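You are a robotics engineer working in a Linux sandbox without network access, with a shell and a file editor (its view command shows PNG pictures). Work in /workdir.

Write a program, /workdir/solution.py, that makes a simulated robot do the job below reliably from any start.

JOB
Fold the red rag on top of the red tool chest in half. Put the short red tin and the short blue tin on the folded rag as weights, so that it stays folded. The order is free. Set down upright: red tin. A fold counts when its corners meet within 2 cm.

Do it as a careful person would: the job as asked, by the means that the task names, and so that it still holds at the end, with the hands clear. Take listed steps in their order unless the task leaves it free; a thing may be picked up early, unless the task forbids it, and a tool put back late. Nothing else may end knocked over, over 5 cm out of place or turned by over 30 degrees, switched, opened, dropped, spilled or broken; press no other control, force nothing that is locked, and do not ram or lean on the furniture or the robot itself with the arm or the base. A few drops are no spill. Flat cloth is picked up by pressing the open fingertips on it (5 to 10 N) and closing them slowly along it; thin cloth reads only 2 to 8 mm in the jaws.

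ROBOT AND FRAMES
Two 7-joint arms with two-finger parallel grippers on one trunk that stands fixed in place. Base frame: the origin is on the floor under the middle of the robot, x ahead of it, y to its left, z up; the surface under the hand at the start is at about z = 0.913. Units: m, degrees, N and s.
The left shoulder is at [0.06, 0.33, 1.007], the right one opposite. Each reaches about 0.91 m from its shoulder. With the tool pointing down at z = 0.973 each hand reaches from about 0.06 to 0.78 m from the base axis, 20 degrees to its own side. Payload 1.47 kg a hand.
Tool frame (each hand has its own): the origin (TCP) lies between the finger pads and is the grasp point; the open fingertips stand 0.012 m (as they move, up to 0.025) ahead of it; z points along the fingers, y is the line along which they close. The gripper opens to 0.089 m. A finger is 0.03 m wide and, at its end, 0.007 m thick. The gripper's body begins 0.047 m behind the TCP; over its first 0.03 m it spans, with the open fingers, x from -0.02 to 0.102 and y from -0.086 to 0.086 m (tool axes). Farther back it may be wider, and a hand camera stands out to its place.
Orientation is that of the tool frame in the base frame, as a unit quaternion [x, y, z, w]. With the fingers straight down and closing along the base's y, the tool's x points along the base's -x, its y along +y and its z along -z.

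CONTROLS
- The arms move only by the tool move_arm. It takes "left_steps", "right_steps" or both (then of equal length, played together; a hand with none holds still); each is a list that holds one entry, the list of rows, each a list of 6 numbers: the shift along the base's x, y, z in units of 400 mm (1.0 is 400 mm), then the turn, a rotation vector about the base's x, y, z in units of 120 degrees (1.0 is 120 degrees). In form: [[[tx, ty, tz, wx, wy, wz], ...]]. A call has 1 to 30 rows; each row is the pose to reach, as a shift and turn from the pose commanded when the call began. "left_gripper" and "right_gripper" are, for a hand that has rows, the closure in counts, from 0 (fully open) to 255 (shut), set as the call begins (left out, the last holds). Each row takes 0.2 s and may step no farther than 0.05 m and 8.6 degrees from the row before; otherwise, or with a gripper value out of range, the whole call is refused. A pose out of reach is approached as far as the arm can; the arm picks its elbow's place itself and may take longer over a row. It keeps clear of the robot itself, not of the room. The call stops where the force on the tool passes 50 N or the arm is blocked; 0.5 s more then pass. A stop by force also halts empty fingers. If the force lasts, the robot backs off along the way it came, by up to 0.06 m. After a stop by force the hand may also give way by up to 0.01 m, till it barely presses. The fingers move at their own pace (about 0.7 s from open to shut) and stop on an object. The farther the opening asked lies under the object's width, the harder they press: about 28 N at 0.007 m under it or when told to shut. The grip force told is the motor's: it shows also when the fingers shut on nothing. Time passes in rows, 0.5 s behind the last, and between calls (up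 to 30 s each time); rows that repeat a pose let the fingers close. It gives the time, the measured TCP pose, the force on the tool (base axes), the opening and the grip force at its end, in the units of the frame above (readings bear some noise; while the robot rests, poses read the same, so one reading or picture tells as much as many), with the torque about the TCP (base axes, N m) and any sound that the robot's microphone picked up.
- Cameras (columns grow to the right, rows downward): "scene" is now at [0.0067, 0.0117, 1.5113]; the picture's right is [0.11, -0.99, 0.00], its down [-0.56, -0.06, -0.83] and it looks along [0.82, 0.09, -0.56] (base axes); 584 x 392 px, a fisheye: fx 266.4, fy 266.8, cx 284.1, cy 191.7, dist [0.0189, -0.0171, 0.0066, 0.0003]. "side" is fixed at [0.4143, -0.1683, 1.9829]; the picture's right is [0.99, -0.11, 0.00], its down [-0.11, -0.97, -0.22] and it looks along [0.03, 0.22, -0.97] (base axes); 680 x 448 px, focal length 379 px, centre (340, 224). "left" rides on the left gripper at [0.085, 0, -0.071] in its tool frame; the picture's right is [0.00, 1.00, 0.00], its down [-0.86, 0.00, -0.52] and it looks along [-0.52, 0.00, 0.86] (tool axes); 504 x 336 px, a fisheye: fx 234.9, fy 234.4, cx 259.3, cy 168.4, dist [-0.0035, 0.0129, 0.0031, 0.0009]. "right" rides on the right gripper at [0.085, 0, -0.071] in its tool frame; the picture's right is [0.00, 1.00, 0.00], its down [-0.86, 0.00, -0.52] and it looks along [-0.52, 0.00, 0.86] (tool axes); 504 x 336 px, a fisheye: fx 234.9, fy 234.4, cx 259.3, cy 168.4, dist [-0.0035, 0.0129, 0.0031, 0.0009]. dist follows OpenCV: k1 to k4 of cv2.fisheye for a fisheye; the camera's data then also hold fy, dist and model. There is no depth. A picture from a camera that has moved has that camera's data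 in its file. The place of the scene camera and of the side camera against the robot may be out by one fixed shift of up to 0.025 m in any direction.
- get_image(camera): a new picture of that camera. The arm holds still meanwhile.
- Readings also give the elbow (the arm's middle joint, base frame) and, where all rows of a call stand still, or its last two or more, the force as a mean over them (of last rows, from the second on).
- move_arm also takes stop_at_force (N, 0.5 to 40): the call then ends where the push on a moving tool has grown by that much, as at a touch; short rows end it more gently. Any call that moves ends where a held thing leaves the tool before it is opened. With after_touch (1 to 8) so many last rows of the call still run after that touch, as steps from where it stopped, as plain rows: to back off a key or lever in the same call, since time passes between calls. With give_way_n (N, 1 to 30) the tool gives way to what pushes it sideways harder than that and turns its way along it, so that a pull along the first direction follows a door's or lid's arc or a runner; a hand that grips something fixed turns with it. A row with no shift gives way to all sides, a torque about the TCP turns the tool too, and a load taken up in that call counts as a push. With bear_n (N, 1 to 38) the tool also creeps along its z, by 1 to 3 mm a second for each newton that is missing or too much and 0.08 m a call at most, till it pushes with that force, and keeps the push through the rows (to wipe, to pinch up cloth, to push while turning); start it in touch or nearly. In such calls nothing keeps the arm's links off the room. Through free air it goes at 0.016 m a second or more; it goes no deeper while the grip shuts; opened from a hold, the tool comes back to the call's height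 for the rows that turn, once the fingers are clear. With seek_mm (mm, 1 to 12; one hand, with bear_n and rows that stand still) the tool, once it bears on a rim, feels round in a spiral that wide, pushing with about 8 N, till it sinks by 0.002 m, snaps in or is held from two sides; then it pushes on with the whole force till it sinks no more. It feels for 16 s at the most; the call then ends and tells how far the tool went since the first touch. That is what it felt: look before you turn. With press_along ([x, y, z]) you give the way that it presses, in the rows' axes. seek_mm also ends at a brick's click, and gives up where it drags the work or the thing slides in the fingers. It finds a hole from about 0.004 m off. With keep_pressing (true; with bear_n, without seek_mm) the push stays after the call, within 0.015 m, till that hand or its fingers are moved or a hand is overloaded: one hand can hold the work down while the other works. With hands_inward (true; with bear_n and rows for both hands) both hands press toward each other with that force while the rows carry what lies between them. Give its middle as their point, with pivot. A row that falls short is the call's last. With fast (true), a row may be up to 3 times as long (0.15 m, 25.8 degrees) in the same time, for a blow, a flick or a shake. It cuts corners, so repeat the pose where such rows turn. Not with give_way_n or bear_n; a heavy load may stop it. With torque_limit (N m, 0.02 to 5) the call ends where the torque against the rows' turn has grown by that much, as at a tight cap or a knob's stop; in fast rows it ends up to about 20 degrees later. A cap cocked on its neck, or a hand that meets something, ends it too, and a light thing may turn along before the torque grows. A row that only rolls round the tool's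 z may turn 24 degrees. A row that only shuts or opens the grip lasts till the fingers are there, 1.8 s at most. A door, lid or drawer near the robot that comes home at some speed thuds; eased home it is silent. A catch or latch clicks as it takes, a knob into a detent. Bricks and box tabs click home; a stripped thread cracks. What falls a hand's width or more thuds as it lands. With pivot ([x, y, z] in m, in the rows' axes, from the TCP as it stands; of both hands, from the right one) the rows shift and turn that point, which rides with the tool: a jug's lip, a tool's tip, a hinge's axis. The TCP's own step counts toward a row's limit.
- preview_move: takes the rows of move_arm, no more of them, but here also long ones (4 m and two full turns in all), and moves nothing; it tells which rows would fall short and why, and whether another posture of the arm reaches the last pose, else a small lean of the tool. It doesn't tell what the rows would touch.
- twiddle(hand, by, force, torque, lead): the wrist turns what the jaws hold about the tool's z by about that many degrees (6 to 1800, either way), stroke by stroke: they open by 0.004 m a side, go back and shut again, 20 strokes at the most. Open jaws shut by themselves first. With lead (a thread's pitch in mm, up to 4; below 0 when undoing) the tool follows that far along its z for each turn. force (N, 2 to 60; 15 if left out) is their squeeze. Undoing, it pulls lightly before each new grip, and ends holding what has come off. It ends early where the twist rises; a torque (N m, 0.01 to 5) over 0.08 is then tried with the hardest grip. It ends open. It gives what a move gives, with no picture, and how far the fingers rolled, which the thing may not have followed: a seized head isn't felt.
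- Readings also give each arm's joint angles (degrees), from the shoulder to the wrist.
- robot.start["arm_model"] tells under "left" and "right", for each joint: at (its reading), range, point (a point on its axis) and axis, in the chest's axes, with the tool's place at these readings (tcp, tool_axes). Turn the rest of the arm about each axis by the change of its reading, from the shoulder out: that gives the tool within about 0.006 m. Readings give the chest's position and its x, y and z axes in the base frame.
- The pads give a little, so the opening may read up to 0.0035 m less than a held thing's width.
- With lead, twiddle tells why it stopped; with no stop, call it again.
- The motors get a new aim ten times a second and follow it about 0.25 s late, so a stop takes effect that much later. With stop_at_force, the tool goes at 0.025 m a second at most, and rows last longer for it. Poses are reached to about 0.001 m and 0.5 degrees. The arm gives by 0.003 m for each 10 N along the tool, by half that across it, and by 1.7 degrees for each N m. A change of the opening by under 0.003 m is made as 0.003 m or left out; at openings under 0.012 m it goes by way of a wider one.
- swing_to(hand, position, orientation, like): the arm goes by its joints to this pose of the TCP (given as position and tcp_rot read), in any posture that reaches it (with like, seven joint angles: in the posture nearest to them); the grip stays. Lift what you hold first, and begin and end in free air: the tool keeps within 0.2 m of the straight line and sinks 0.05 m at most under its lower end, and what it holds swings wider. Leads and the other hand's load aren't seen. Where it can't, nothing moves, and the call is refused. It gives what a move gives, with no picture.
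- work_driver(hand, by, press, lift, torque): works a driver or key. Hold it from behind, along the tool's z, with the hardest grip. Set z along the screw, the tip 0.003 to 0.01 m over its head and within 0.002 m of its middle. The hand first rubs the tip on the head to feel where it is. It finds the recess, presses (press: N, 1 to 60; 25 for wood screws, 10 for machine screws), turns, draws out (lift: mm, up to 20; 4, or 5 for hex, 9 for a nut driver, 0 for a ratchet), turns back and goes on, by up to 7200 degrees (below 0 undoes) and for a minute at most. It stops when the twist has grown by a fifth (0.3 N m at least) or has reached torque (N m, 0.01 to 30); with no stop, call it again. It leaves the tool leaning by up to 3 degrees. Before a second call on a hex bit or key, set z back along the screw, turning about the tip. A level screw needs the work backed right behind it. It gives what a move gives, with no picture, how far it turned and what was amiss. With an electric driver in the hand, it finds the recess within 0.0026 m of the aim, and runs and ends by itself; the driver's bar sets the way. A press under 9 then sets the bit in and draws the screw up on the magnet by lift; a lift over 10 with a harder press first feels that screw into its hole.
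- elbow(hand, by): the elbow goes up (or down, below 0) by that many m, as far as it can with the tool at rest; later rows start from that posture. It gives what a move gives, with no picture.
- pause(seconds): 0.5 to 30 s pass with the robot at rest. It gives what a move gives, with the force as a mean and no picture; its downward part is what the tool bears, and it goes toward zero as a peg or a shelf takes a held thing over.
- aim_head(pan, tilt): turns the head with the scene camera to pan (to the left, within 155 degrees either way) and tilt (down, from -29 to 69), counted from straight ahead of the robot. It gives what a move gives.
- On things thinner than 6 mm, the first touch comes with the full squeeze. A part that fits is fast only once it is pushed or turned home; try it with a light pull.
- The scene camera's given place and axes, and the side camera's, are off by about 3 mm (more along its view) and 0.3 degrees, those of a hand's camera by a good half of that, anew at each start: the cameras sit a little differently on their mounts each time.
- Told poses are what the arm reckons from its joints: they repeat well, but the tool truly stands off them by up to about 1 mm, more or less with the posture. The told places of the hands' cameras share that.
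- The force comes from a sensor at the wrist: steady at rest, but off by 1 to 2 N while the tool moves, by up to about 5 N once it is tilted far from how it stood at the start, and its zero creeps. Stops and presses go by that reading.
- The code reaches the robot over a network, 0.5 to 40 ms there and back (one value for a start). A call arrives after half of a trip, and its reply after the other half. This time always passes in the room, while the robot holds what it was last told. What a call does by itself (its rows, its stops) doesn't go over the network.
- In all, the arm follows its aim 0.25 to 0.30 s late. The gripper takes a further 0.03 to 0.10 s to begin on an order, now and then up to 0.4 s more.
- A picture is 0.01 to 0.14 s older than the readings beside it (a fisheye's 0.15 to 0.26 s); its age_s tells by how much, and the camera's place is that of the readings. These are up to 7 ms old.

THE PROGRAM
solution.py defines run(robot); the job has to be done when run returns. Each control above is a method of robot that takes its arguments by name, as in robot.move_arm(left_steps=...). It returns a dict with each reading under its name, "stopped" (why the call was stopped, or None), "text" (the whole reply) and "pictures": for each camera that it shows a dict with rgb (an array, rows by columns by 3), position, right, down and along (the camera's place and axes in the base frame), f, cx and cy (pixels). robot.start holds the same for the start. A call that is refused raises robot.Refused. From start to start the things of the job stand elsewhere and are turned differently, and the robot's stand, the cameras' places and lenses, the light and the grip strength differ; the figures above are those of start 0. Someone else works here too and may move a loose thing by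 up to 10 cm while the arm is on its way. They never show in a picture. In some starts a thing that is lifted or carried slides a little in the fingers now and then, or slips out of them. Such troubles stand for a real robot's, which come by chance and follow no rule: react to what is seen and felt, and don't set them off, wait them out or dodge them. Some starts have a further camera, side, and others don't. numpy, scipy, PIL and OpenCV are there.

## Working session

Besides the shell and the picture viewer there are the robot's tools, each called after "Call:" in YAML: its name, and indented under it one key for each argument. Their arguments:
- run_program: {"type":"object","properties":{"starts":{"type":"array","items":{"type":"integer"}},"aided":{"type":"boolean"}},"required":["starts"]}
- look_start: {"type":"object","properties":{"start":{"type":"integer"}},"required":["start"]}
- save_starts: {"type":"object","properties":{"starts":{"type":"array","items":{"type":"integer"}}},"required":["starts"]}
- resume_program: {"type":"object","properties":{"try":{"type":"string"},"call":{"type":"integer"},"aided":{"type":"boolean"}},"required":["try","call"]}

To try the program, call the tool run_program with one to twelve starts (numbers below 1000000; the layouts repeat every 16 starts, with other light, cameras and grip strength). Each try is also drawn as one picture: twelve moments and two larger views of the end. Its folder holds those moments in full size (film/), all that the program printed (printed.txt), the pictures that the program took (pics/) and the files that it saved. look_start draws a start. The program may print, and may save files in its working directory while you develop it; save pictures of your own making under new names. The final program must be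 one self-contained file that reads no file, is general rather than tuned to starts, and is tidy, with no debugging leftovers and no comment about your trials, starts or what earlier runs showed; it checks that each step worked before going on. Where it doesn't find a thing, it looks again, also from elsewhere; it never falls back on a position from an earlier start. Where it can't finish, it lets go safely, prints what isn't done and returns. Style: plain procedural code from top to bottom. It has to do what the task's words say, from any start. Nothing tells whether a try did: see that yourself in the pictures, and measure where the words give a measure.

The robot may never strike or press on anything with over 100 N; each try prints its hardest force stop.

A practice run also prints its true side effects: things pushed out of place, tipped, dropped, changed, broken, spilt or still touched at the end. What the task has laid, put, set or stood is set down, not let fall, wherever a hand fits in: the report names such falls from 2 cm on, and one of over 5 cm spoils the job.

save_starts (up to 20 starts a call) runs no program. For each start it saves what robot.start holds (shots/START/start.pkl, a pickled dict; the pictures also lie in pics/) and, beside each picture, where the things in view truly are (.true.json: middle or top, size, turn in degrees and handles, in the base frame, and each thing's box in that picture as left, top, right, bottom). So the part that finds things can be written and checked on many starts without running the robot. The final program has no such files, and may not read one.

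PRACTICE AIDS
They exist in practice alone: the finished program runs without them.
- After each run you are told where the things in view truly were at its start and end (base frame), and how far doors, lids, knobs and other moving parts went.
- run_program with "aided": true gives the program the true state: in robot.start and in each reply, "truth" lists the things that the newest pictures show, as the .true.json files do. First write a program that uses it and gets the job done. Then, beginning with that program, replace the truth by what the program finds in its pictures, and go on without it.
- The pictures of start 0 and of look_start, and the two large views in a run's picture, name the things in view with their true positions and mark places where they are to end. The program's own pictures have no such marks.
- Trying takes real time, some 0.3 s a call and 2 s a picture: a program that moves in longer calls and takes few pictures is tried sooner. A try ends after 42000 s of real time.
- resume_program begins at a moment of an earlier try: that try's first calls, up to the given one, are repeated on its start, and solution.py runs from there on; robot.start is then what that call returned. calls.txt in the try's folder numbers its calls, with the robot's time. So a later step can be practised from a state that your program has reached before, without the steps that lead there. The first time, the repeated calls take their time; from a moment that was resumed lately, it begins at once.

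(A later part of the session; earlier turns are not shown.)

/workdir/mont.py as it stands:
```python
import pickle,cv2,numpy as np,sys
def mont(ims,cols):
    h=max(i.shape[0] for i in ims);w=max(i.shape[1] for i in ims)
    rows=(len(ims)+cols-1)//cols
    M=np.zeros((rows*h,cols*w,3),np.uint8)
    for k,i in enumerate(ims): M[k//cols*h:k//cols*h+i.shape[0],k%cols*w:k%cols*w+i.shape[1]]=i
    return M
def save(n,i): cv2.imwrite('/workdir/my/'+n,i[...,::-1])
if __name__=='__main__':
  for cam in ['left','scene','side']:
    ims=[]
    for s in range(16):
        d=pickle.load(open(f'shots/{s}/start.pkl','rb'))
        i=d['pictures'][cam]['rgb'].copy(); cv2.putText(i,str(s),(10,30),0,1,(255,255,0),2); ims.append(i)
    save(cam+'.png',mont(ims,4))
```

Call:
run_program:
  starts: [1008,1009,1010,1011,1012,1013,1014,1015,1016,1017,1018,1019]

```text
start 1008: the program ran to its end; ended at 180 s after 97 calls; force stops 0; side effects: none; picture: runs/025_start1008/film.png
truly, at the start (base frame, m): shop rag middle [0.569, -0.051, 0.914], its own corners [[0.665, 0.149, 0.914], [0.38, 0.048, 0.914], [0.476, -0.241, 0.914], [0.761, -0.14, 0.914]], 100% lying open; mechanic's chest top top [0.57, 0.1, 0.913], turned -90.0 degrees; paste tin middle [0.683, 0.319, 0.948], turned -74.0 degrees; tips tin middle [0.418, 0.42, 0.938], turned 65.0 degrees; wax tin middle [0.53, 0.411, 0.943], turned 180.0 degrees; mechanic chest wrenches drawer middle [0.496, 0.1, 0.836], slid to 0.0 (shut 0.0, open 0.344)
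truly, at the end (base frame, m): shop rag middle [0.655, -0.01, 0.915], its own corners [[0.682, 0.161, 0.914], [0.686, 0.154, 0.929], [0.757, -0.135, 0.923], [0.755, -0.134, 0.914]], 53% lying open; mechanic's chest top top [0.57, 0.1, 0.913], turned -90.0 degrees; paste tin middle [0.647, 0.033, 0.95], turned -68.0 degrees; tips tin middle [0.668, -0.059, 0.94], turned 71.0 degrees; wax tin middle [0.53, 0.411, 0.943], turned 180.0 degrees; tip twelve drawer middle [0.679, -0.62, 1.157], slid to 0.0 (shut 0.0, open 0.144); tip twenty drawer middle [0.679, -0.62, 1.229], slid to 0.0 (shut 0.0, open 0.144); tip five drawer middle [0.679, -0.62, 1.085], slid to 0.0 (shut 0.0, open 0.144)
truly, parts that move: mechanic chest wrenches drawer slides from 0 (shut) to 344 (open) mm: 0 at the start, 0 to 0 on the way, 0 at the end; tip twelve drawer slides from 0 (shut) to 144 (open) mm: 0 at the start, 0 to 0 on the way, 0 at the end; tip five drawer slides from 0 (shut) to 144 (open) mm: 0 at the start, 0 to 0 on the way, 0 at the end; mechanic chest sockets drawer slides from 0 (shut) to 344 (open) mm: 0 at the start, 0 to 0 on the way, 0 at the end; mechanic chest drills drawer slides from 0 (shut) to 344 (open) mm: 0 at the start, 0 to 0 on the way, 0 at the end; mechanic chest files drawer slides from 0 (shut) to 344 (open) mm: 0 at the start, 0 to 0 on the way, 0 at the end; mechanic chest clamps drawer slides from 0 (shut) to 344 (open) mm: 0 at the start, 0 to 0 on the way, 0 at the end; tip twenty drawer slides from 0 (shut) to 144 (open) mm: 0 at the start, 0 to 0 on the way, 0 at the end
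Done: the rag is folded and both tins stand on it.

start 1009: the program ran to its end; ended at 197 s after 99 calls; force stops 0; side effects: none; picture: runs/025_start1009/film.png
truly, at the start (base frame, m): shop rag middle [0.569, -0.101, 0.914], its own corners [[0.665, 0.099, 0.914], [0.38, -0.002, 0.914], [0.476, -0.291, 0.914], [0.761, -0.19, 0.914]], 100% lying open; mechanic's chest top top [0.57, 0.05, 0.913], turned -90.0 degrees; paste tin middle [0.401, 0.363, 0.948], turned -100.0 degrees; tips tin middle [0.769, 0.361, 0.938], turned -4.0 degrees; wax tin middle [0.61, 0.33, 0.943], turned 180.0 degrees; mechanic chest wrenches drawer middle [0.496, 0.05, 0.836], slid to 0.0 (shut 0.0, open 0.344)
truly, at the end (base frame, m): shop rag middle [0.65, -0.07, 0.915], its own corners [[0.676, 0.101, 0.914], [0.674, 0.096, 0.926], [0.761, -0.192, 0.923], [0.754, -0.192, 0.914]], 53% lying open; mechanic's chest top top [0.57, 0.05, 0.913], turned -90.0 degrees; paste tin middle [0.668, -0.115, 0.95], turned -98.0 degrees; tips tin middle [0.641, -0.024, 0.94], turned -41.0 degrees; wax tin middle [0.61, 0.33, 0.943], turned 180.0 degrees
truly, parts that move: mechanic chest wrenches drawer slides from 0 (shut) to 344 (open) mm: 0 at the start, 0 to 0 on the way, 0 at the end; mechanic chest sockets drawer slides from 0 (shut) to 344 (open) mm: 0 at the start, 0 to 0 on the way, 0 at the end; mechanic chest drills drawer slides from 0 (shut) to 344 (open) mm: 0 at the start, 0 to 0 on the way, 0 at the end; mechanic chest files drawer slides from 0 (shut) to 344 (open) mm: 0 at the start, 0 to 0 on the way, 0 at the end; tip five drawer slides from 0 (shut) to 144 (open) mm: 0 at the start, 0 to 0 on the way, 0 at the end; mechanic chest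 clamps drawer slides from 0 (shut) to 344 (open) mm: 0 at the start, 0 to 0 on the way, 0 at the end
Done: the rag is folded and both tins stand on it.

start 1010: the program ran to its end; ended at 228 s after 122 calls; force stops 0; side effects: none; picture: runs/025_start1010/film.png
truly, at the start (base frame, m): shop rag middle [0.569, -0.051, 0.914], its own corners [[0.665, 0.149, 0.914], [0.38, 0.048, 0.914], [0.476, -0.241, 0.914], [0.761, -0.139, 0.914]], 100% lying open; mechanic's chest top top [0.57, 0.1, 0.913], turned -90.0 degrees; paste tin middle [0.526, 0.225, 0.948], turned 21.0 degrees; tips tin middle [0.671, 0.225, 0.938], turned 174.0 degrees; wax tin middle [0.602, 0.38, 0.943], turned 180.0 degrees; mechanic chest wrenches drawer middle [0.496, 0.1, 0.836], slid to 0.0 (shut 0.0, open 0.344)
truly, at the end (base frame, m): shop rag middle [0.65, -0.01, 0.915], its own corners [[0.681, 0.16, 0.914], [0.689, 0.156, 0.92], [0.758, -0.135, 0.922], [0.747, -0.136, 0.914]], 54% lying open; mechanic's chest top top [0.57, 0.1, 0.913], turned -90.0 degrees; paste tin middle [0.663, -0.055, 0.95], turned 23.0 degrees; tips tin middle [0.643, 0.034, 0.94], turned -173.0 degrees; wax tin middle [0.602, 0.38, 0.943], turned 180.0 degrees
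truly, parts that move: mechanic chest wrenches drawer slides from 0 (shut) to 344 (open) mm: 0 at the start, 0 to 0 on the way, 0 at the end; tip twelve drawer slides from 0 (shut) to 144 (open) mm: 0 at the start, 0 to 0 on the way, 0 at the end; tip twenty drawer slides from 0 (shut) to 144 (open) mm: 0 at the start, 0 to 0 on the way, 0 at the end; tip five drawer slides from 0 (shut) to 144 (open) mm: 0 at the start, 0 to 0 on the way, 0 at the end; mechanic chest sockets drawer slides from 0 (shut) to 344 (open) mm: 0 at the start, 0 to 0 on the way, 0 at the end; mechanic chest drills drawer slides from 0 (shut) to 344 (open) mm: 0 at the start, 0 to 0 on the way, 0 at the end; mechanic chest files drawer slides from 0 (shut) to 344 (open) mm: 0 at the start, 0 to 0 on the way, 0 at the end; mechanic chest clamps drawer slides from 0 (shut) to 344 (open) mm: 0 at the start, 0 to 0 on the way, 0 at the end
Setback: a move was stopped: stopped in row 11 (left hand): the held thing left the tool; the commanded pose is now the measured one
Done: the rag is folded and both tins stand on it.

start 1011: the program ran to its end; ended at 363 s after 154 calls; force stops 0; side effects: none; picture: runs/025_start1011/film.png
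truly, at the start (base frame, m): shop rag middle [0.519, -0.101, 0.914], its own corners [[0.615, 0.099, 0.914], [0.33, -0.002, 0.914], [0.426, -0.291, 0.914], [0.711, -0.19, 0.914]], 100% lying open; mechanic's chest top top [0.52, 0.05, 0.913], turned -90.0 degrees; paste tin middle [0.677, 0.201, 0.948], turned 113.0 degrees; tips tin middle [0.69, 0.131, 0.938], turned 175.0 degrees; wax tin middle [0.613, 0.33, 0.943], turned 180.0 degrees; mechanic chest wrenches drawer middle [0.446, 0.05, 0.836], slid to 0.0 (shut 0.0, open 0.344); tee hex key middle [0.71, -0.075, 1.398], turned -90.0 degrees; tee hex key middle [0.71, 0.09, 1.401], turned -90.0 degrees
truly, at the end (base frame, m): shop rag middle [0.599, -0.07, 0.915], its own corners [[0.622, 0.101, 0.914], [0.617, 0.095, 0.924], [0.713, -0.19, 0.922], [0.704, -0.192, 0.914]], 53% lying open; mechanic's chest top top [0.52, 0.05, 0.913], turned -90.0 degrees; paste tin middle [0.586, -0.025, 0.95], turned -80.0 degrees; tips tin middle [0.619, -0.122, 0.94], turned 176.0 degrees; wax tin middle [0.613, 0.33, 0.943], turned 180.0 degrees; tip five drawer middle [0.629, -0.67, 1.085], slid to 0.0 (shut 0.0, open 0.144)
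truly, parts that move: mechanic chest wrenches drawer slides from 0 (shut) to 344 (open) mm: 0 at the start, 0 to 0 on the way, 0 at the end; tip twelve drawer slides from 0 (shut) to 144 (open) mm: 0 at the start, 0 to 0 on the way, 0 at the end; tip five drawer slides from 0 (shut) to 144 (open) mm: 0 at the start, 0 to 0 on the way, 0 at the end; mechanic chest sockets drawer slides from 0 (shut) to 344 (open) mm: 0 at the start, 0 to 0 on the way, 0 at the end; mechanic chest drills drawer slides from 0 (shut) to 344 (open) mm: 0 at the start, 0 to 0 on the way, 0 at the end; mechanic chest files drawer slides from 0 (shut) to 344 (open) mm: 0 at the start, 0 to 0 on the way, 0 at the end; mechanic chest clamps drawer slides from 0 (shut) to 344 (open) mm: 0 at the start, 0 to 0 on the way, 0 at the end
Done: the rag is folded and both tins stand on it.

start 1012: the program ran to its end; ended at 193 s after 99 calls; force stops 0; side effects: none; picture: runs/025_start1012/film.png
truly, at the start (base frame, m): shop rag middle [0.569, -0.001, 0.914], its own corners [[0.665, 0.199, 0.914], [0.38, 0.098, 0.914], [0.476, -0.191, 0.914], [0.761, -0.09, 0.914]], 100% lying open; mechanic's chest top top [0.57, 0.15, 0.913], turned -90.0 degrees; paste tin middle [0.561, 0.349, 0.948], turned -77.0 degrees; tips tin middle [0.772, 0.252, 0.938], turned 144.0 degrees; mechanic chest wrenches drawer middle [0.496, 0.15, 0.836], slid to 0.0 (shut 0.0, open 0.344); wax tin middle [0.648, 0.43, 0.943], turned 180.0 degrees; tee hex key middle [0.76, -0.14, 1.395], turned -90.0 degrees; tee hex key middle [0.76, 0.025, 1.398], turned -90.0 degrees
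truly, at the end (base frame, m): shop rag middle [0.647, 0.029, 0.915], its own corners [[0.674, 0.2, 0.914], [0.673, 0.197, 0.923], [0.758, -0.093, 0.924], [0.752, -0.093, 0.914]], 53% lying open; mechanic's chest top top [0.57, 0.15, 0.913], turned -90.0 degrees; paste tin middle [0.664, -0.017, 0.95], turned -80.0 degrees; tips tin middle [0.639, 0.07, 0.94], turned 57.0 degrees; wax tin middle [0.648, 0.43, 0.943], turned 180.0 degrees; tip twelve drawer middle [0.679, -0.57, 1.157], slid to 0.0 (shut 0.0, open 0.144); tip twenty drawer middle [0.679, -0.57, 1.229], slid to 0.0 (shut 0.0, open 0.144); tip five drawer middle [0.679, -0.57, 1.085], slid to 0.0 (shut 0.0, open 0.144); mechanic chest wrenches drawer middle [0.496, 0.15, 0.836], slid to 0.0 (shut 0.0, open 0.344); shroud five drawer middle [0.679, -0.57, 1.301], slid to 0.0 (shut 0.0, open 0.144)
truly, parts that move: mechanic chest wrenches drawer slides from 0 (shut) to 344 (open) mm: 0 at the start, 0 to 0 on the way, 0 at the end; tip twelve drawer slides from 0 (shut) to 144 (open) mm: 0 at the start, 0 to 0 on the way, 0 at the end; tip twenty drawer slides from 0 (shut) to 144 (open) mm: 0 at the start, 0 to 0 on the way, 0 at the end; tip five drawer slides from 0 (shut) to 144 (open) mm: 0 at the start, 0 to 0 on the way, 0 at the end; mechanic chest sockets drawer slides from 0 (shut) to 344 (open) mm: 0 at the start, 0 to 0 on the way, 0 at the end; mechanic chest drills drawer slides from 0 (shut) to 344 (open) mm: 0 at the start, 0 to 0 on the way, 0 at the end; mechanic chest files drawer slides from 0 (shut) to 344 (open) mm: 0 at the start, 0 to 0 on the way, 0 at the end; mechanic chest clamps drawer slides from 0 (shut) to 344 (open) mm: 0 at the start, 0 to 0 on the way, 0 at the end
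Done: the rag is folded and both tins stand on it.

start 1013: the program ran to its end; ended at 180 s after 97 calls; force stops 0; side effects: none; picture: runs/025_start1013/film.png
truly, at the start (base frame, m): shop rag middle [0.519, -0.051, 0.914], its own corners [[0.615, 0.149, 0.914], [0.33, 0.048, 0.914], [0.426, -0.241, 0.914], [0.711, -0.14, 0.914]], 100% lying open; mechanic's chest top top [0.52, 0.1, 0.913], turned -90.0 degrees; paste tin middle [0.359, 0.359, 0.948], turned -14.0 degrees; tips tin middle [0.563, 0.229, 0.938], turned -129.0 degrees; wax tin middle [0.48, 0.44, 0.943], turned 180.0 degrees; mechanic chest wrenches drawer middle [0.446, 0.1, 0.836], slid to 0.0 (shut 0.0, open 0.344); mechanic chest sockets drawer middle [0.446, 0.1, 0.761], slid to 0.0 (shut 0.0, open 0.344); tee hex key middle [0.71, -0.19, 1.395], turned -90.0 degrees; tee hex key middle [0.71, -0.025, 1.398], turned -90.0 degrees
truly, at the end (base frame, m): shop rag middle [0.599, -0.022, 0.915], its own corners [[0.621, 0.15, 0.914], [0.614, 0.143, 0.924], [0.713, -0.14, 0.922], [0.706, -0.142, 0.914]], 53% lying open; mechanic's chest top top [0.52, 0.1, 0.913], turned -90.0 degrees; paste tin middle [0.617, -0.066, 0.95], turned -15.0 degrees; tips tin middle [0.589, 0.027, 0.94], turned -128.0 degrees; wax tin middle [0.48, 0.44, 0.943], turned 180.0 degrees; tip five drawer middle [0.629, -0.62, 1.085], slid to 0.0 (shut 0.0, open 0.144); mechanic chest wrenches drawer middle [0.446, 0.1, 0.836], slid to 0.0 (shut 0.0, open 0.344)
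truly, parts that move: mechanic chest wrenches drawer slides from 0 (shut) to 344 (open) mm: 0 at the start, 0 to 0 on the way, 0 at the end; mechanic chest sockets drawer slides from 0 (shut) to 344 (open) mm: 0 at the start, 0 to 0 on the way, 0 at the end; tip twelve drawer slides from 0 (shut) to 144 (open) mm: 0 at the start, 0 to 0 on the way, 0 at the end; tip twenty drawer slides from 0 (shut) to 144 (open) mm: 0 at the start, 0 to 0 on the way, 0 at the end; tip five drawer slides from 0 (shut) to 144 (open) mm: 0 at the start, 0 to 0 on the way, 0 at the end; mechanic chest drills drawer slides from 0 (shut) to 344 (open) mm: 0 at the start, 0 to 0 on the way, 0 at the end; mechanic chest files drawer slides from 0 (shut) to 344 (open) mm: 0 at the start, 0 to 0 on the way, 0 at the end; mechanic chest clamps drawer slides from 0 (shut) to 344 (open) mm: 0 at the start, 0 to 0 on the way, 0 at the end
Done: the rag is folded and both tins stand on it.

start 1014: the program ran to its end; ended at 272 s after 148 calls; force stops 0; side effects: none; picture: runs/025_start1014/film.png
truly, at the start (base frame, m): shop rag middle [0.569, -0.001, 0.914], its own corners [[0.665, 0.199, 0.914], [0.38, 0.098, 0.914], [0.476, -0.191, 0.914], [0.761, -0.09, 0.914]], 100% lying open; mechanic's chest top top [0.57, 0.15, 0.913], turned -90.0 degrees; paste tin middle [0.648, 0.272, 0.948], turned 154.0 degrees; tips tin middle [0.57, 0.407, 0.938], turned 49.0 degrees; mechanic chest wrenches drawer middle [0.496, 0.15, 0.836], slid to 0.0 (shut 0.0, open 0.344); wax tin middle [0.651, 0.43, 0.943], turned 180.0 degrees; mechanic chest sockets drawer middle [0.496, 0.15, 0.761], slid to 0.0 (shut 0.0, open 0.344)
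truly, at the end (base frame, m): shop rag middle [0.651, 0.034, 0.915], its own corners [[0.682, 0.204, 0.914], [0.673, 0.197, 0.923], [0.76, -0.09, 0.923], [0.752, -0.092, 0.914]], 53% lying open; mechanic's chest top top [0.57, 0.15, 0.913], turned -90.0 degrees; paste tin middle [0.642, 0.08, 0.95], turned 151.0 degrees; tips tin middle [0.668, -0.012, 0.94], turned 50.0 degrees; wax tin middle [0.651, 0.43, 0.943], turned 180.0 degrees; tip twelve drawer middle [0.679, -0.57, 1.157], slid to 0.0 (shut 0.0, open 0.144); tip twenty drawer middle [0.679, -0.57, 1.229], slid to 0.0 (shut 0.0, open 0.144); tip five drawer middle [0.679, -0.57, 1.085], slid to 0.0 (shut 0.0, open 0.144); mechanic chest wrenches drawer middle [0.496, 0.15, 0.836], slid to 0.0 (shut 0.0, open 0.344); shroud five drawer middle [0.679, -0.57, 1.301], slid to 0.0 (shut 0.0, open 0.144)
truly, parts that move: mechanic chest wrenches drawer slides from 0 (shut) to 344 (open) mm: 0 at the start, 0 to 0 on the way, 0 at the end; mechanic chest sockets drawer slides from 0 (shut) to 344 (open) mm: 0 at the start, 0 to 0 on the way, 0 at the end; tip twelve drawer slides from 0 (shut) to 144 (open) mm: 0 at the start, 0 to 0 on the way, 0 at the end; tip twenty drawer slides from 0 (shut) to 144 (open) mm: 0 at the start, 0 to 0 on the way, 0 at the end; tip five drawer slides from 0 (shut) to 144 (open) mm: 0 at the start, 0 to 0 on the way, 0 at the end; shroud five drawer slides from 0 (shut) to 144 (open) mm: 0 at the start, 0 to 0 on the way, 0 at the end; mechanic chest drills drawer slides from 0 (shut) to 344 (open) mm: 0 at the start, 0 to 0 on the way, 0 at the end; mechanic chest files drawer slides from 0 (shut) to 344 (open) mm: 0 at the start, 0 to 0 on the way, 0 at the end
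Setback: a move was stopped: stopped in row 8 (left hand): the held thing left the tool; the commanded pose is now the measured one
Setback: a move was stopped: stopped in row 8 (left hand): the held thing left the tool; the commanded pose is now the measured one
Done: the rag is folded and both tins stand on it.

start 1015: the program ran to its end; ended at 191 s after 99 calls; force stops 0; side effects: none; picture: runs/025_start1015/film.png
truly, at the start (base frame, m): shop rag middle [0.569, -0.101, 0.914], its own corners [[0.665, 0.099, 0.914], [0.38, -0.002, 0.914], [0.476, -0.291, 0.914], [0.761, -0.19, 0.914]], 100% lying open; mechanic's chest top top [0.57, 0.05, 0.913], turned -90.0 degrees; paste tin middle [0.584, 0.32, 0.948], turned -125.0 degrees; tips tin middle [0.754, 0.176, 0.938], turned -124.0 degrees; mechanic chest wrenches drawer middle [0.496, 0.05, 0.836], slid to 0.0 (shut 0.0, open 0.344); wax tin middle [0.694, 0.33, 0.943], turned 180.0 degrees
truly, at the end (base frame, m): shop rag middle [0.653, -0.065, 0.915], its own corners [[0.685, 0.105, 0.914], [0.683, 0.099, 0.925], [0.76, -0.192, 0.921], [0.751, -0.192, 0.914]], 53% lying open; mechanic's chest top top [0.57, 0.05, 0.913], turned -90.0 degrees; paste tin middle [0.642, -0.019, 0.95], turned -125.0 degrees; tips tin middle [0.67, -0.117, 0.94], turned -139.0 degrees; wax tin middle [0.694, 0.33, 0.943], turned 180.0 degrees
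truly, parts that move: mechanic chest wrenches drawer slides from 0 (shut) to 344 (open) mm: 0 at the start, 0 to 0 on the way, 0 at the end; mechanic chest sockets drawer slides from 0 (shut) to 344 (open) mm: 0 at the start, 0 to 0 on the way, 0 at the end; mechanic chest drills drawer slides from 0 (shut) to 344 (open) mm: 0 at the start, 0 to 0 on the way, 0 at the end; mechanic chest files drawer slides from 0 (shut) to 344 (open) mm: 0 at the start, 0 to 0 on the way, 0 at the end; tip five drawer slides from 0 (shut) to 144 (open) mm: 0 at the start, 0 to 0 on the way, 0 at the end; mechanic chest clamps drawer slides from 0 (shut) to 344 (open) mm: 0 at the start, 0 to 0 on the way, 0 at the end
Done: the rag is folded and both tins stand on it.

start 1016: the program ran to its end; ended at 228 s after 120 calls; force stops 0; side effects: none; picture: runs/025_start1016/film.png
truly, at the start (base frame, m): shop rag middle [0.519, -0.051, 0.914], its own corners [[0.615, 0.149, 0.914], [0.33, 0.048, 0.914], [0.426, -0.241, 0.914], [0.711, -0.14, 0.914]], 100% lying open; mechanic's chest top top [0.52, 0.1, 0.913], turned -90.0 degrees; paste tin middle [0.381, 0.284, 0.948], turned -68.0 degrees; tips tin middle [0.664, 0.244, 0.938], turned 163.0 degrees; mechanic chest wrenches drawer middle [0.446, 0.1, 0.836], slid to 0.0 (shut 0.0, open 0.344); wax tin middle [0.581, 0.38, 0.943], turned 180.0 degrees; mechanic chest sockets drawer middle [0.446, 0.1, 0.761], slid to 0.0 (shut 0.0, open 0.344); tee hex key middle [0.71, -0.19, 1.395], turned -90.0 degrees; tee hex key middle [0.71, -0.025, 1.398], turned -90.0 degrees
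truly, at the end (base frame, m): shop rag middle [0.605, -0.018, 0.915], its own corners [[0.623, 0.152, 0.914], [0.627, 0.149, 0.923], [0.718, -0.137, 0.924], [0.706, -0.141, 0.914]], 54% lying open; mechanic's chest top top [0.52, 0.1, 0.913], turned -90.0 degrees; paste tin middle [0.623, -0.063, 0.95], turned -65.0 degrees; tips tin middle [0.596, 0.028, 0.94], turned 141.0 degrees; wax tin middle [0.581, 0.38, 0.943], turned 180.0 degrees; tip five drawer middle [0.629, -0.62, 1.085], slid to 0.0 (shut 0.0, open 0.144); mechanic chest wrenches drawer middle [0.446, 0.1, 0.836], slid to 0.0 (shut 0.0, open 0.344)
truly, parts that move: mechanic chest wrenches drawer slides from 0 (shut) to 344 (open) mm: 0 at the start, 0 to 0 on the way, 0 at the end; mechanic chest sockets drawer slides from 0 (shut) to 344 (open) mm: 0 at the start, 0 to 0 on the way, 0 at the end; tip twelve drawer slides from 0 (shut) to 144 (open) mm: 0 at the start, 0 to 0 on the way, 0 at the end; tip twenty drawer slides from 0 (shut) to 144 (open) mm: 0 at the start, 0 to 0 on the way, 0 at the end; tip five drawer slides from 0 (shut) to 144 (open) mm: 0 at the start, 0 to 0 on the way, 0 at the end; shroud five drawer slides from 0 (shut) to 144 (open) mm: 0 at the start, 0 to 0 on the way, 0 at the end; mechanic chest drills drawer slides from 0 (shut) to 344 (open) mm: 0 at the start, 0 to 0 on the way, 0 at the end; mechanic chest files drawer slides from 0 (shut) to 344 (open) mm: 0 at the start, 0 to 0 on the way, 0 at the end
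Setback: the blue tin is no longer where it was
Done: the rag is folded and both tins stand on it.

start 1017: the program ran to its end; ended at 228 s after 122 calls; force stops 0; side effects: none; picture: runs/025_start1017/film.png
truly, at the start (base frame, m): shop rag middle [0.569, -0.101, 0.914], its own corners [[0.665, 0.099, 0.914], [0.38, -0.002, 0.914], [0.476, -0.291, 0.914], [0.761, -0.189, 0.914]], 100% lying open; mechanic's chest top top [0.57, 0.05, 0.913], turned -90.0 degrees; paste tin middle [0.444, 0.193, 0.948], turned 33.0 degrees; tips tin middle [0.617, 0.3, 0.938], turned 177.0 degrees; wax tin middle [0.53, 0.284, 0.943], turned 180.0 degrees; mechanic chest wrenches drawer middle [0.496, 0.05, 0.836], slid to 0.0 (shut 0.0, open 0.344); tee hex key middle [0.76, -0.075, 1.398], turned -90.0 degrees
truly, at the end (base frame, m): shop rag middle [0.651, -0.071, 0.915], its own corners [[0.66, 0.099, 0.914], [0.663, 0.096, 0.923], [0.769, -0.185, 0.924], [0.759, -0.188, 0.914]], 54% lying open; mechanic's chest top top [0.57, 0.05, 0.913], turned -90.0 degrees; paste tin middle [0.678, -0.117, 0.95], turned 31.0 degrees; tips tin middle [0.635, -0.027, 0.94], turned 168.0 degrees; wax tin middle [0.53, 0.284, 0.943], turned 180.0 degrees
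truly, parts that move: mechanic chest wrenches drawer slides from 0 (shut) to 344 (open) mm: 0 at the start, 0 to 0 on the way, 0 at the end; mechanic chest sockets drawer slides from 0 (shut) to 344 (open) mm: 0 at the start, 0 to 0 on the way, 0 at the end; mechanic chest drills drawer slides from 0 (shut) to 344 (open) mm: 0 at the start, 0 to 0 on the way, 0 at the end; mechanic chest files drawer slides from 0 (shut) to 344 (open) mm: 0 at the start, 0 to 0 on the way, 0 at the end; tip five drawer slides from 0 (shut) to 144 (open) mm: 0 at the start, 0 to 0 on the way, 0 at the end; mechanic chest clamps drawer slides from 0 (shut) to 344 (open) mm: 0 at the start, 0 to 0 on the way, 0 at the end
Setback: the red tin is not in the fingers
Done: the rag is folded and both tins stand on it.

start 1018: the program ran to its end; ended at 203 s after 100 calls; force stops 0; side effects: none; picture: runs/025_start1018/film.png
truly, at the start (base frame, m): shop rag middle [0.519, -0.001, 0.914], its own corners [[0.615, 0.199, 0.914], [0.33, 0.098, 0.914], [0.426, -0.191, 0.914], [0.711, -0.089, 0.914]], 100% lying open; mechanic's chest top top [0.52, 0.15, 0.913], turned -90.0 degrees; paste tin middle [0.345, 0.391, 0.948], turned 58.0 degrees; tips tin middle [0.671, 0.272, 0.938], turned 41.0 degrees; wax tin middle [0.48, 0.397, 0.943], turned 180.0 degrees; mechanic chest wrenches drawer middle [0.446, 0.15, 0.836], slid to 0.0 (shut 0.0, open 0.344); tee hex key middle [0.71, 0.025, 1.398], turned -90.0 degrees; tee hex key middle [0.71, 0.355, 1.404], turned -90.0 degrees; mechanic chest sockets drawer middle [0.446, 0.15, 0.761], slid to 0.0 (shut 0.0, open 0.344)
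truly, at the end (base frame, m): shop rag middle [0.6, 0.031, 0.915], its own corners [[0.621, 0.202, 0.914], [0.623, 0.199, 0.924], [0.716, -0.087, 0.922], [0.707, -0.089, 0.914]], 53% lying open; mechanic's chest top top [0.52, 0.15, 0.913], turned -90.0 degrees; paste tin middle [0.619, -0.013, 0.95], turned 54.0 degrees; tips tin middle [0.594, 0.074, 0.94], turned 31.0 degrees; wax tin middle [0.48, 0.397, 0.943], turned 180.0 degrees; tip five drawer middle [0.629, -0.57, 1.085], slid to 0.0 (shut 0.0, open 0.144); mechanic chest wrenches drawer middle [0.446, 0.15, 0.836], slid to 0.0 (shut 0.0, open 0.344)
truly, parts that move: mechanic chest wrenches drawer slides from 0 (shut) to 344 (open) mm: 0 at the start, 0 to 0 on the way, 0 at the end; mechanic chest sockets drawer slides from 0 (shut) to 344 (open) mm: 0 at the start, 0 to 0 on the way, 0 at the end; tip twelve drawer slides from 0 (shut) to 144 (open) mm: 0 at the start, 0 to 0 on the way, 0 at the end; tip five drawer slides from 0 (shut) to 144 (open) mm: 0 at the start, 0 to 0 on the way, 0 at the end; mechanic chest drills drawer slides from 0 (shut) to 344 (open) mm: 0 at the start, 0 to 0 on the way, 0 at the end; mechanic chest files drawer slides from 0 (shut) to 344 (open) mm: 0 at the start, 0 to 0 on the way, 0 at the end; mechanic chest clamps drawer slides from 0 (shut) to 344 (open) mm: 0 at the start, 0 to 0 on the way, 0 at the end
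Done: the rag is folded and both tins stand on it.

start 1019: the program ran to its end; ended at 182 s after 97 calls; force stops 0; side effects: none; picture: runs/025_start1019/film.png
truly, at the start (base frame, m): shop rag middle [0.569, -0.101, 0.914], its own corners [[0.665, 0.099, 0.914], [0.38, -0.002, 0.914], [0.476, -0.291, 0.914], [0.761, -0.19, 0.914]], 100% lying open; mechanic's chest top top [0.57, 0.05, 0.913], turned -90.0 degrees; paste tin middle [0.403, 0.15, 0.948], turned 51.0 degrees; tips tin middle [0.62, 0.218, 0.938], turned -111.0 degrees; mechanic chest wrenches drawer middle [0.496, 0.05, 0.836], slid to 0.0 (shut 0.0, open 0.344); mechanic chest sockets drawer middle [0.496, 0.05, 0.761], slid to 0.0 (shut 0.0, open 0.344); wax tin middle [0.661, 0.33, 0.943], turned 180.0 degrees
truly, at the end (base frame, m): shop rag middle [0.653, -0.066, 0.915], its own corners [[0.683, 0.104, 0.914], [0.677, 0.098, 0.924], [0.761, -0.191, 0.923], [0.753, -0.192, 0.914]], 53% lying open; mechanic's chest top top [0.57, 0.05, 0.913], turned -90.0 degrees; paste tin middle [0.669, -0.112, 0.95], turned 45.0 degrees; tips tin middle [0.643, -0.02, 0.94], turned -109.0 degrees; wax tin middle [0.661, 0.33, 0.943], turned 180.0 degrees
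truly, parts that move: mechanic chest wrenches drawer slides from 0 (shut) to 344 (open) mm: 0 at the start, 0 to 0 on the way, 0 at the end; mechanic chest sockets drawer slides from 0 (shut) to 344 (open) mm: 0 at the start, 0 to 0 on the way, 0 at the end; mechanic chest drills drawer slides from 0 (shut) to 344 (open) mm: 0 at the start, 0 to 0 on the way, 0 at the end; mechanic chest files drawer slides from 0 (shut) to 344 (open) mm: 0 at the start, 0 to 0 on the way, 0 at the end; tip five drawer slides from 0 (shut) to 144 (open) mm: 0 at the start, 0 to 0 on the way, 0 at the end; mechanic chest clamps drawer slides from 0 (shut) to 344 (open) mm: 0 at the start, 0 to 0 on the way, 0 at the end
Done: the rag is folded and both tins stand on it.
```

```bash
cd /workdir && cp solution.py solution_v25.py; ls runs/025_start1008; python3 - <<'E'
import numpy as np
C={1008:[[0.682,0.161,0.914],[0.686,0.154,0.929],[0.757,-0.135,0.923],[0.755,-0.134,0.914]],
1009:[[0.676,0.101,0.914],[0.674,0.096,0.926],[0.761,-0.192,0.923],[0.754,-0.192,0.914]],
1010:[[0.681,0.16,0.914],[0.689,0.156,0.92],[0.758,-0.135,0.922],[0.747,-0.136,0.914]],
1011:[[0.622,0.101,0.914],[0.617,0.095,0.924],[0.713,-0.19,0.922],[0.704,-0.192,0.914]],
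1012:[[0.674,0.2,0.914],[0.673,0.197,0.923],[0.758,-0.093,0.924],[0.752,-0.093,0.914]],
1013:[[0.621,0.15,0.914],[0.614,0.143,0.924],[0.713,-0.14,0.922],[0.706,-0.142,0.914]],
1014:[[0.682,0.204,0.914],[0.673,0.197,0.923],[0.76,-0.09,0.923],[0.752,-0.092,0.914]],
1015:[[0.685,0.105,0.914],[0.683,0.099,0.925],[0.76,-0.192,0.921],[0.751,-0.192,0.914]],
1016:[[0.623,0.152,0.914],[0.627,0.149,0.923],[0.718,-0.137,0.924],[0.706,-0.141,0.914]],
1017:[[0.66,0.099,0.914],[0.663,0.096,0.923],[0.769,-0.185,0.924],[0.759,-0.188,0.914]],
1018:[[0.621,0.202,0.914],[0.623,0.199,0.924],[0.716,-0.087,0.922],[0.707,-0.089,0.914]],
1019:[[0.683,0.104,0.914],[0.677,0.098,0.924],[0.761,-0.191,0.923],[0.753,-0.192,0.914]]}
for s,c in C.items():
    c=np.array(c); print(s,round(np.linalg.norm(c[0]-c[1])*1000,1),round(np.linalg.norm(c[2]-c[3])*1000,1))
E
```

```text
calls.txt
film
film.png
pics
printed.txt
solution.py
1008 17.0 9.3
1009 13.2 11.4
1010 10.8 13.6
1011 12.7 12.2
1012 9.5 11.7
1013 14.1 10.8
1014 14.5 12.2
1015 12.7 11.4
1016 10.3 16.1
1017 9.9 14.5
1018 10.6 12.2
1019 13.1 12.1
```

View /workdir/runs/025_start1011/film.png

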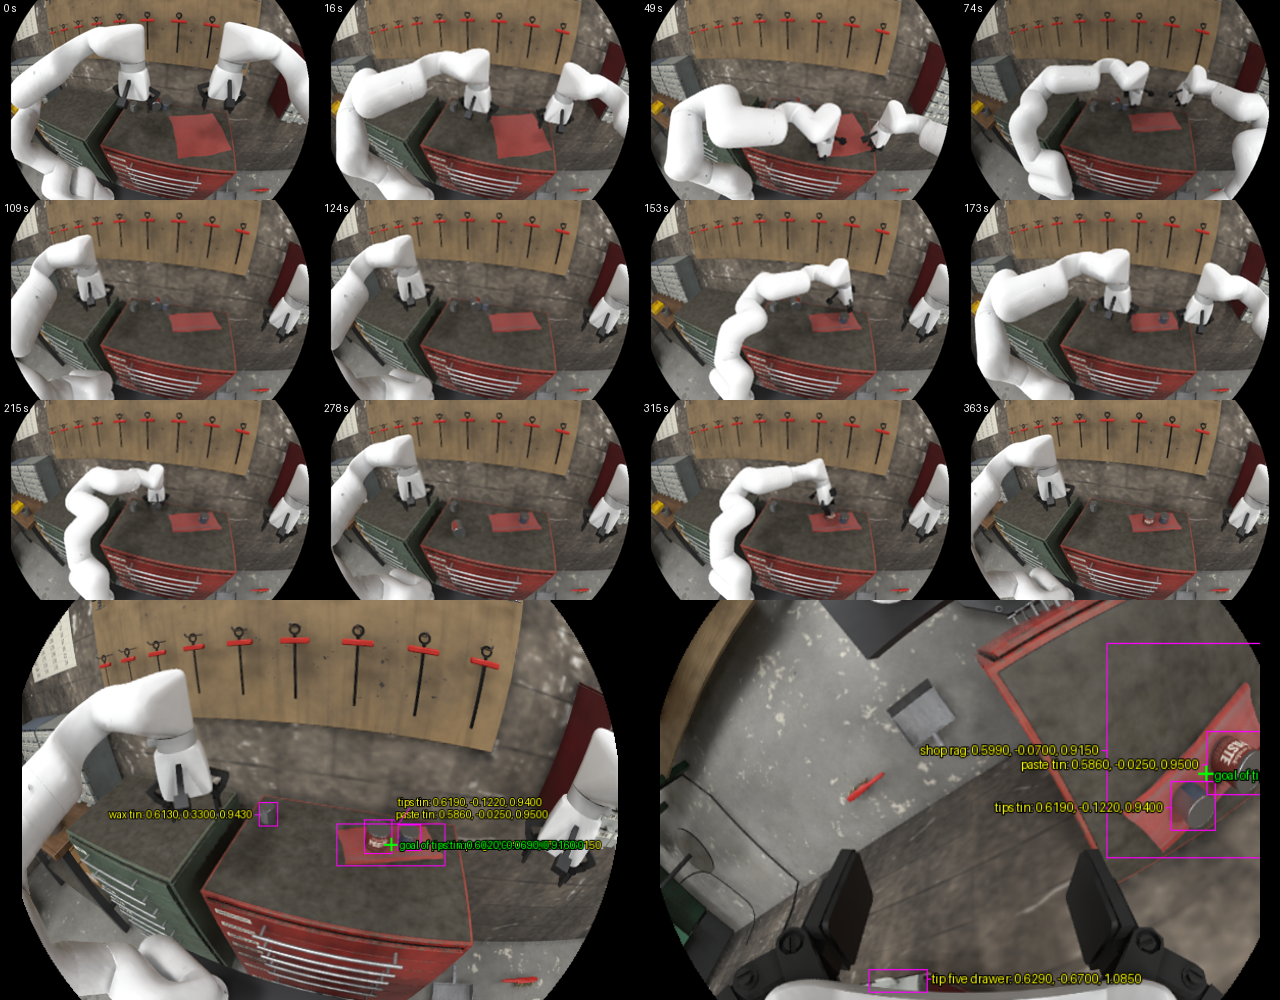

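```bash
cd /workdir && python3 - <<'E'
from mont import *
import glob
fs=sorted(glob.glob('runs/025_start1011/pics/*.png'))[-1:]+sorted(glob.glob('runs/025_start1008/pics/*.png'))[-6:-3]
print(fs)
save('end25.png',mont([cv2.resize(cv2.imread(f)[...,::-1],None,fx=1.3,fy=1.3) for f in fs],2))
E
```

```text
['runs/025_start1011/pics/179_right.png', 'runs/025_start1008/pics/108_left.png', 'runs/025_start1008/pics/109_right.png', 'runs/025_start1008/pics/112_left.png']
```

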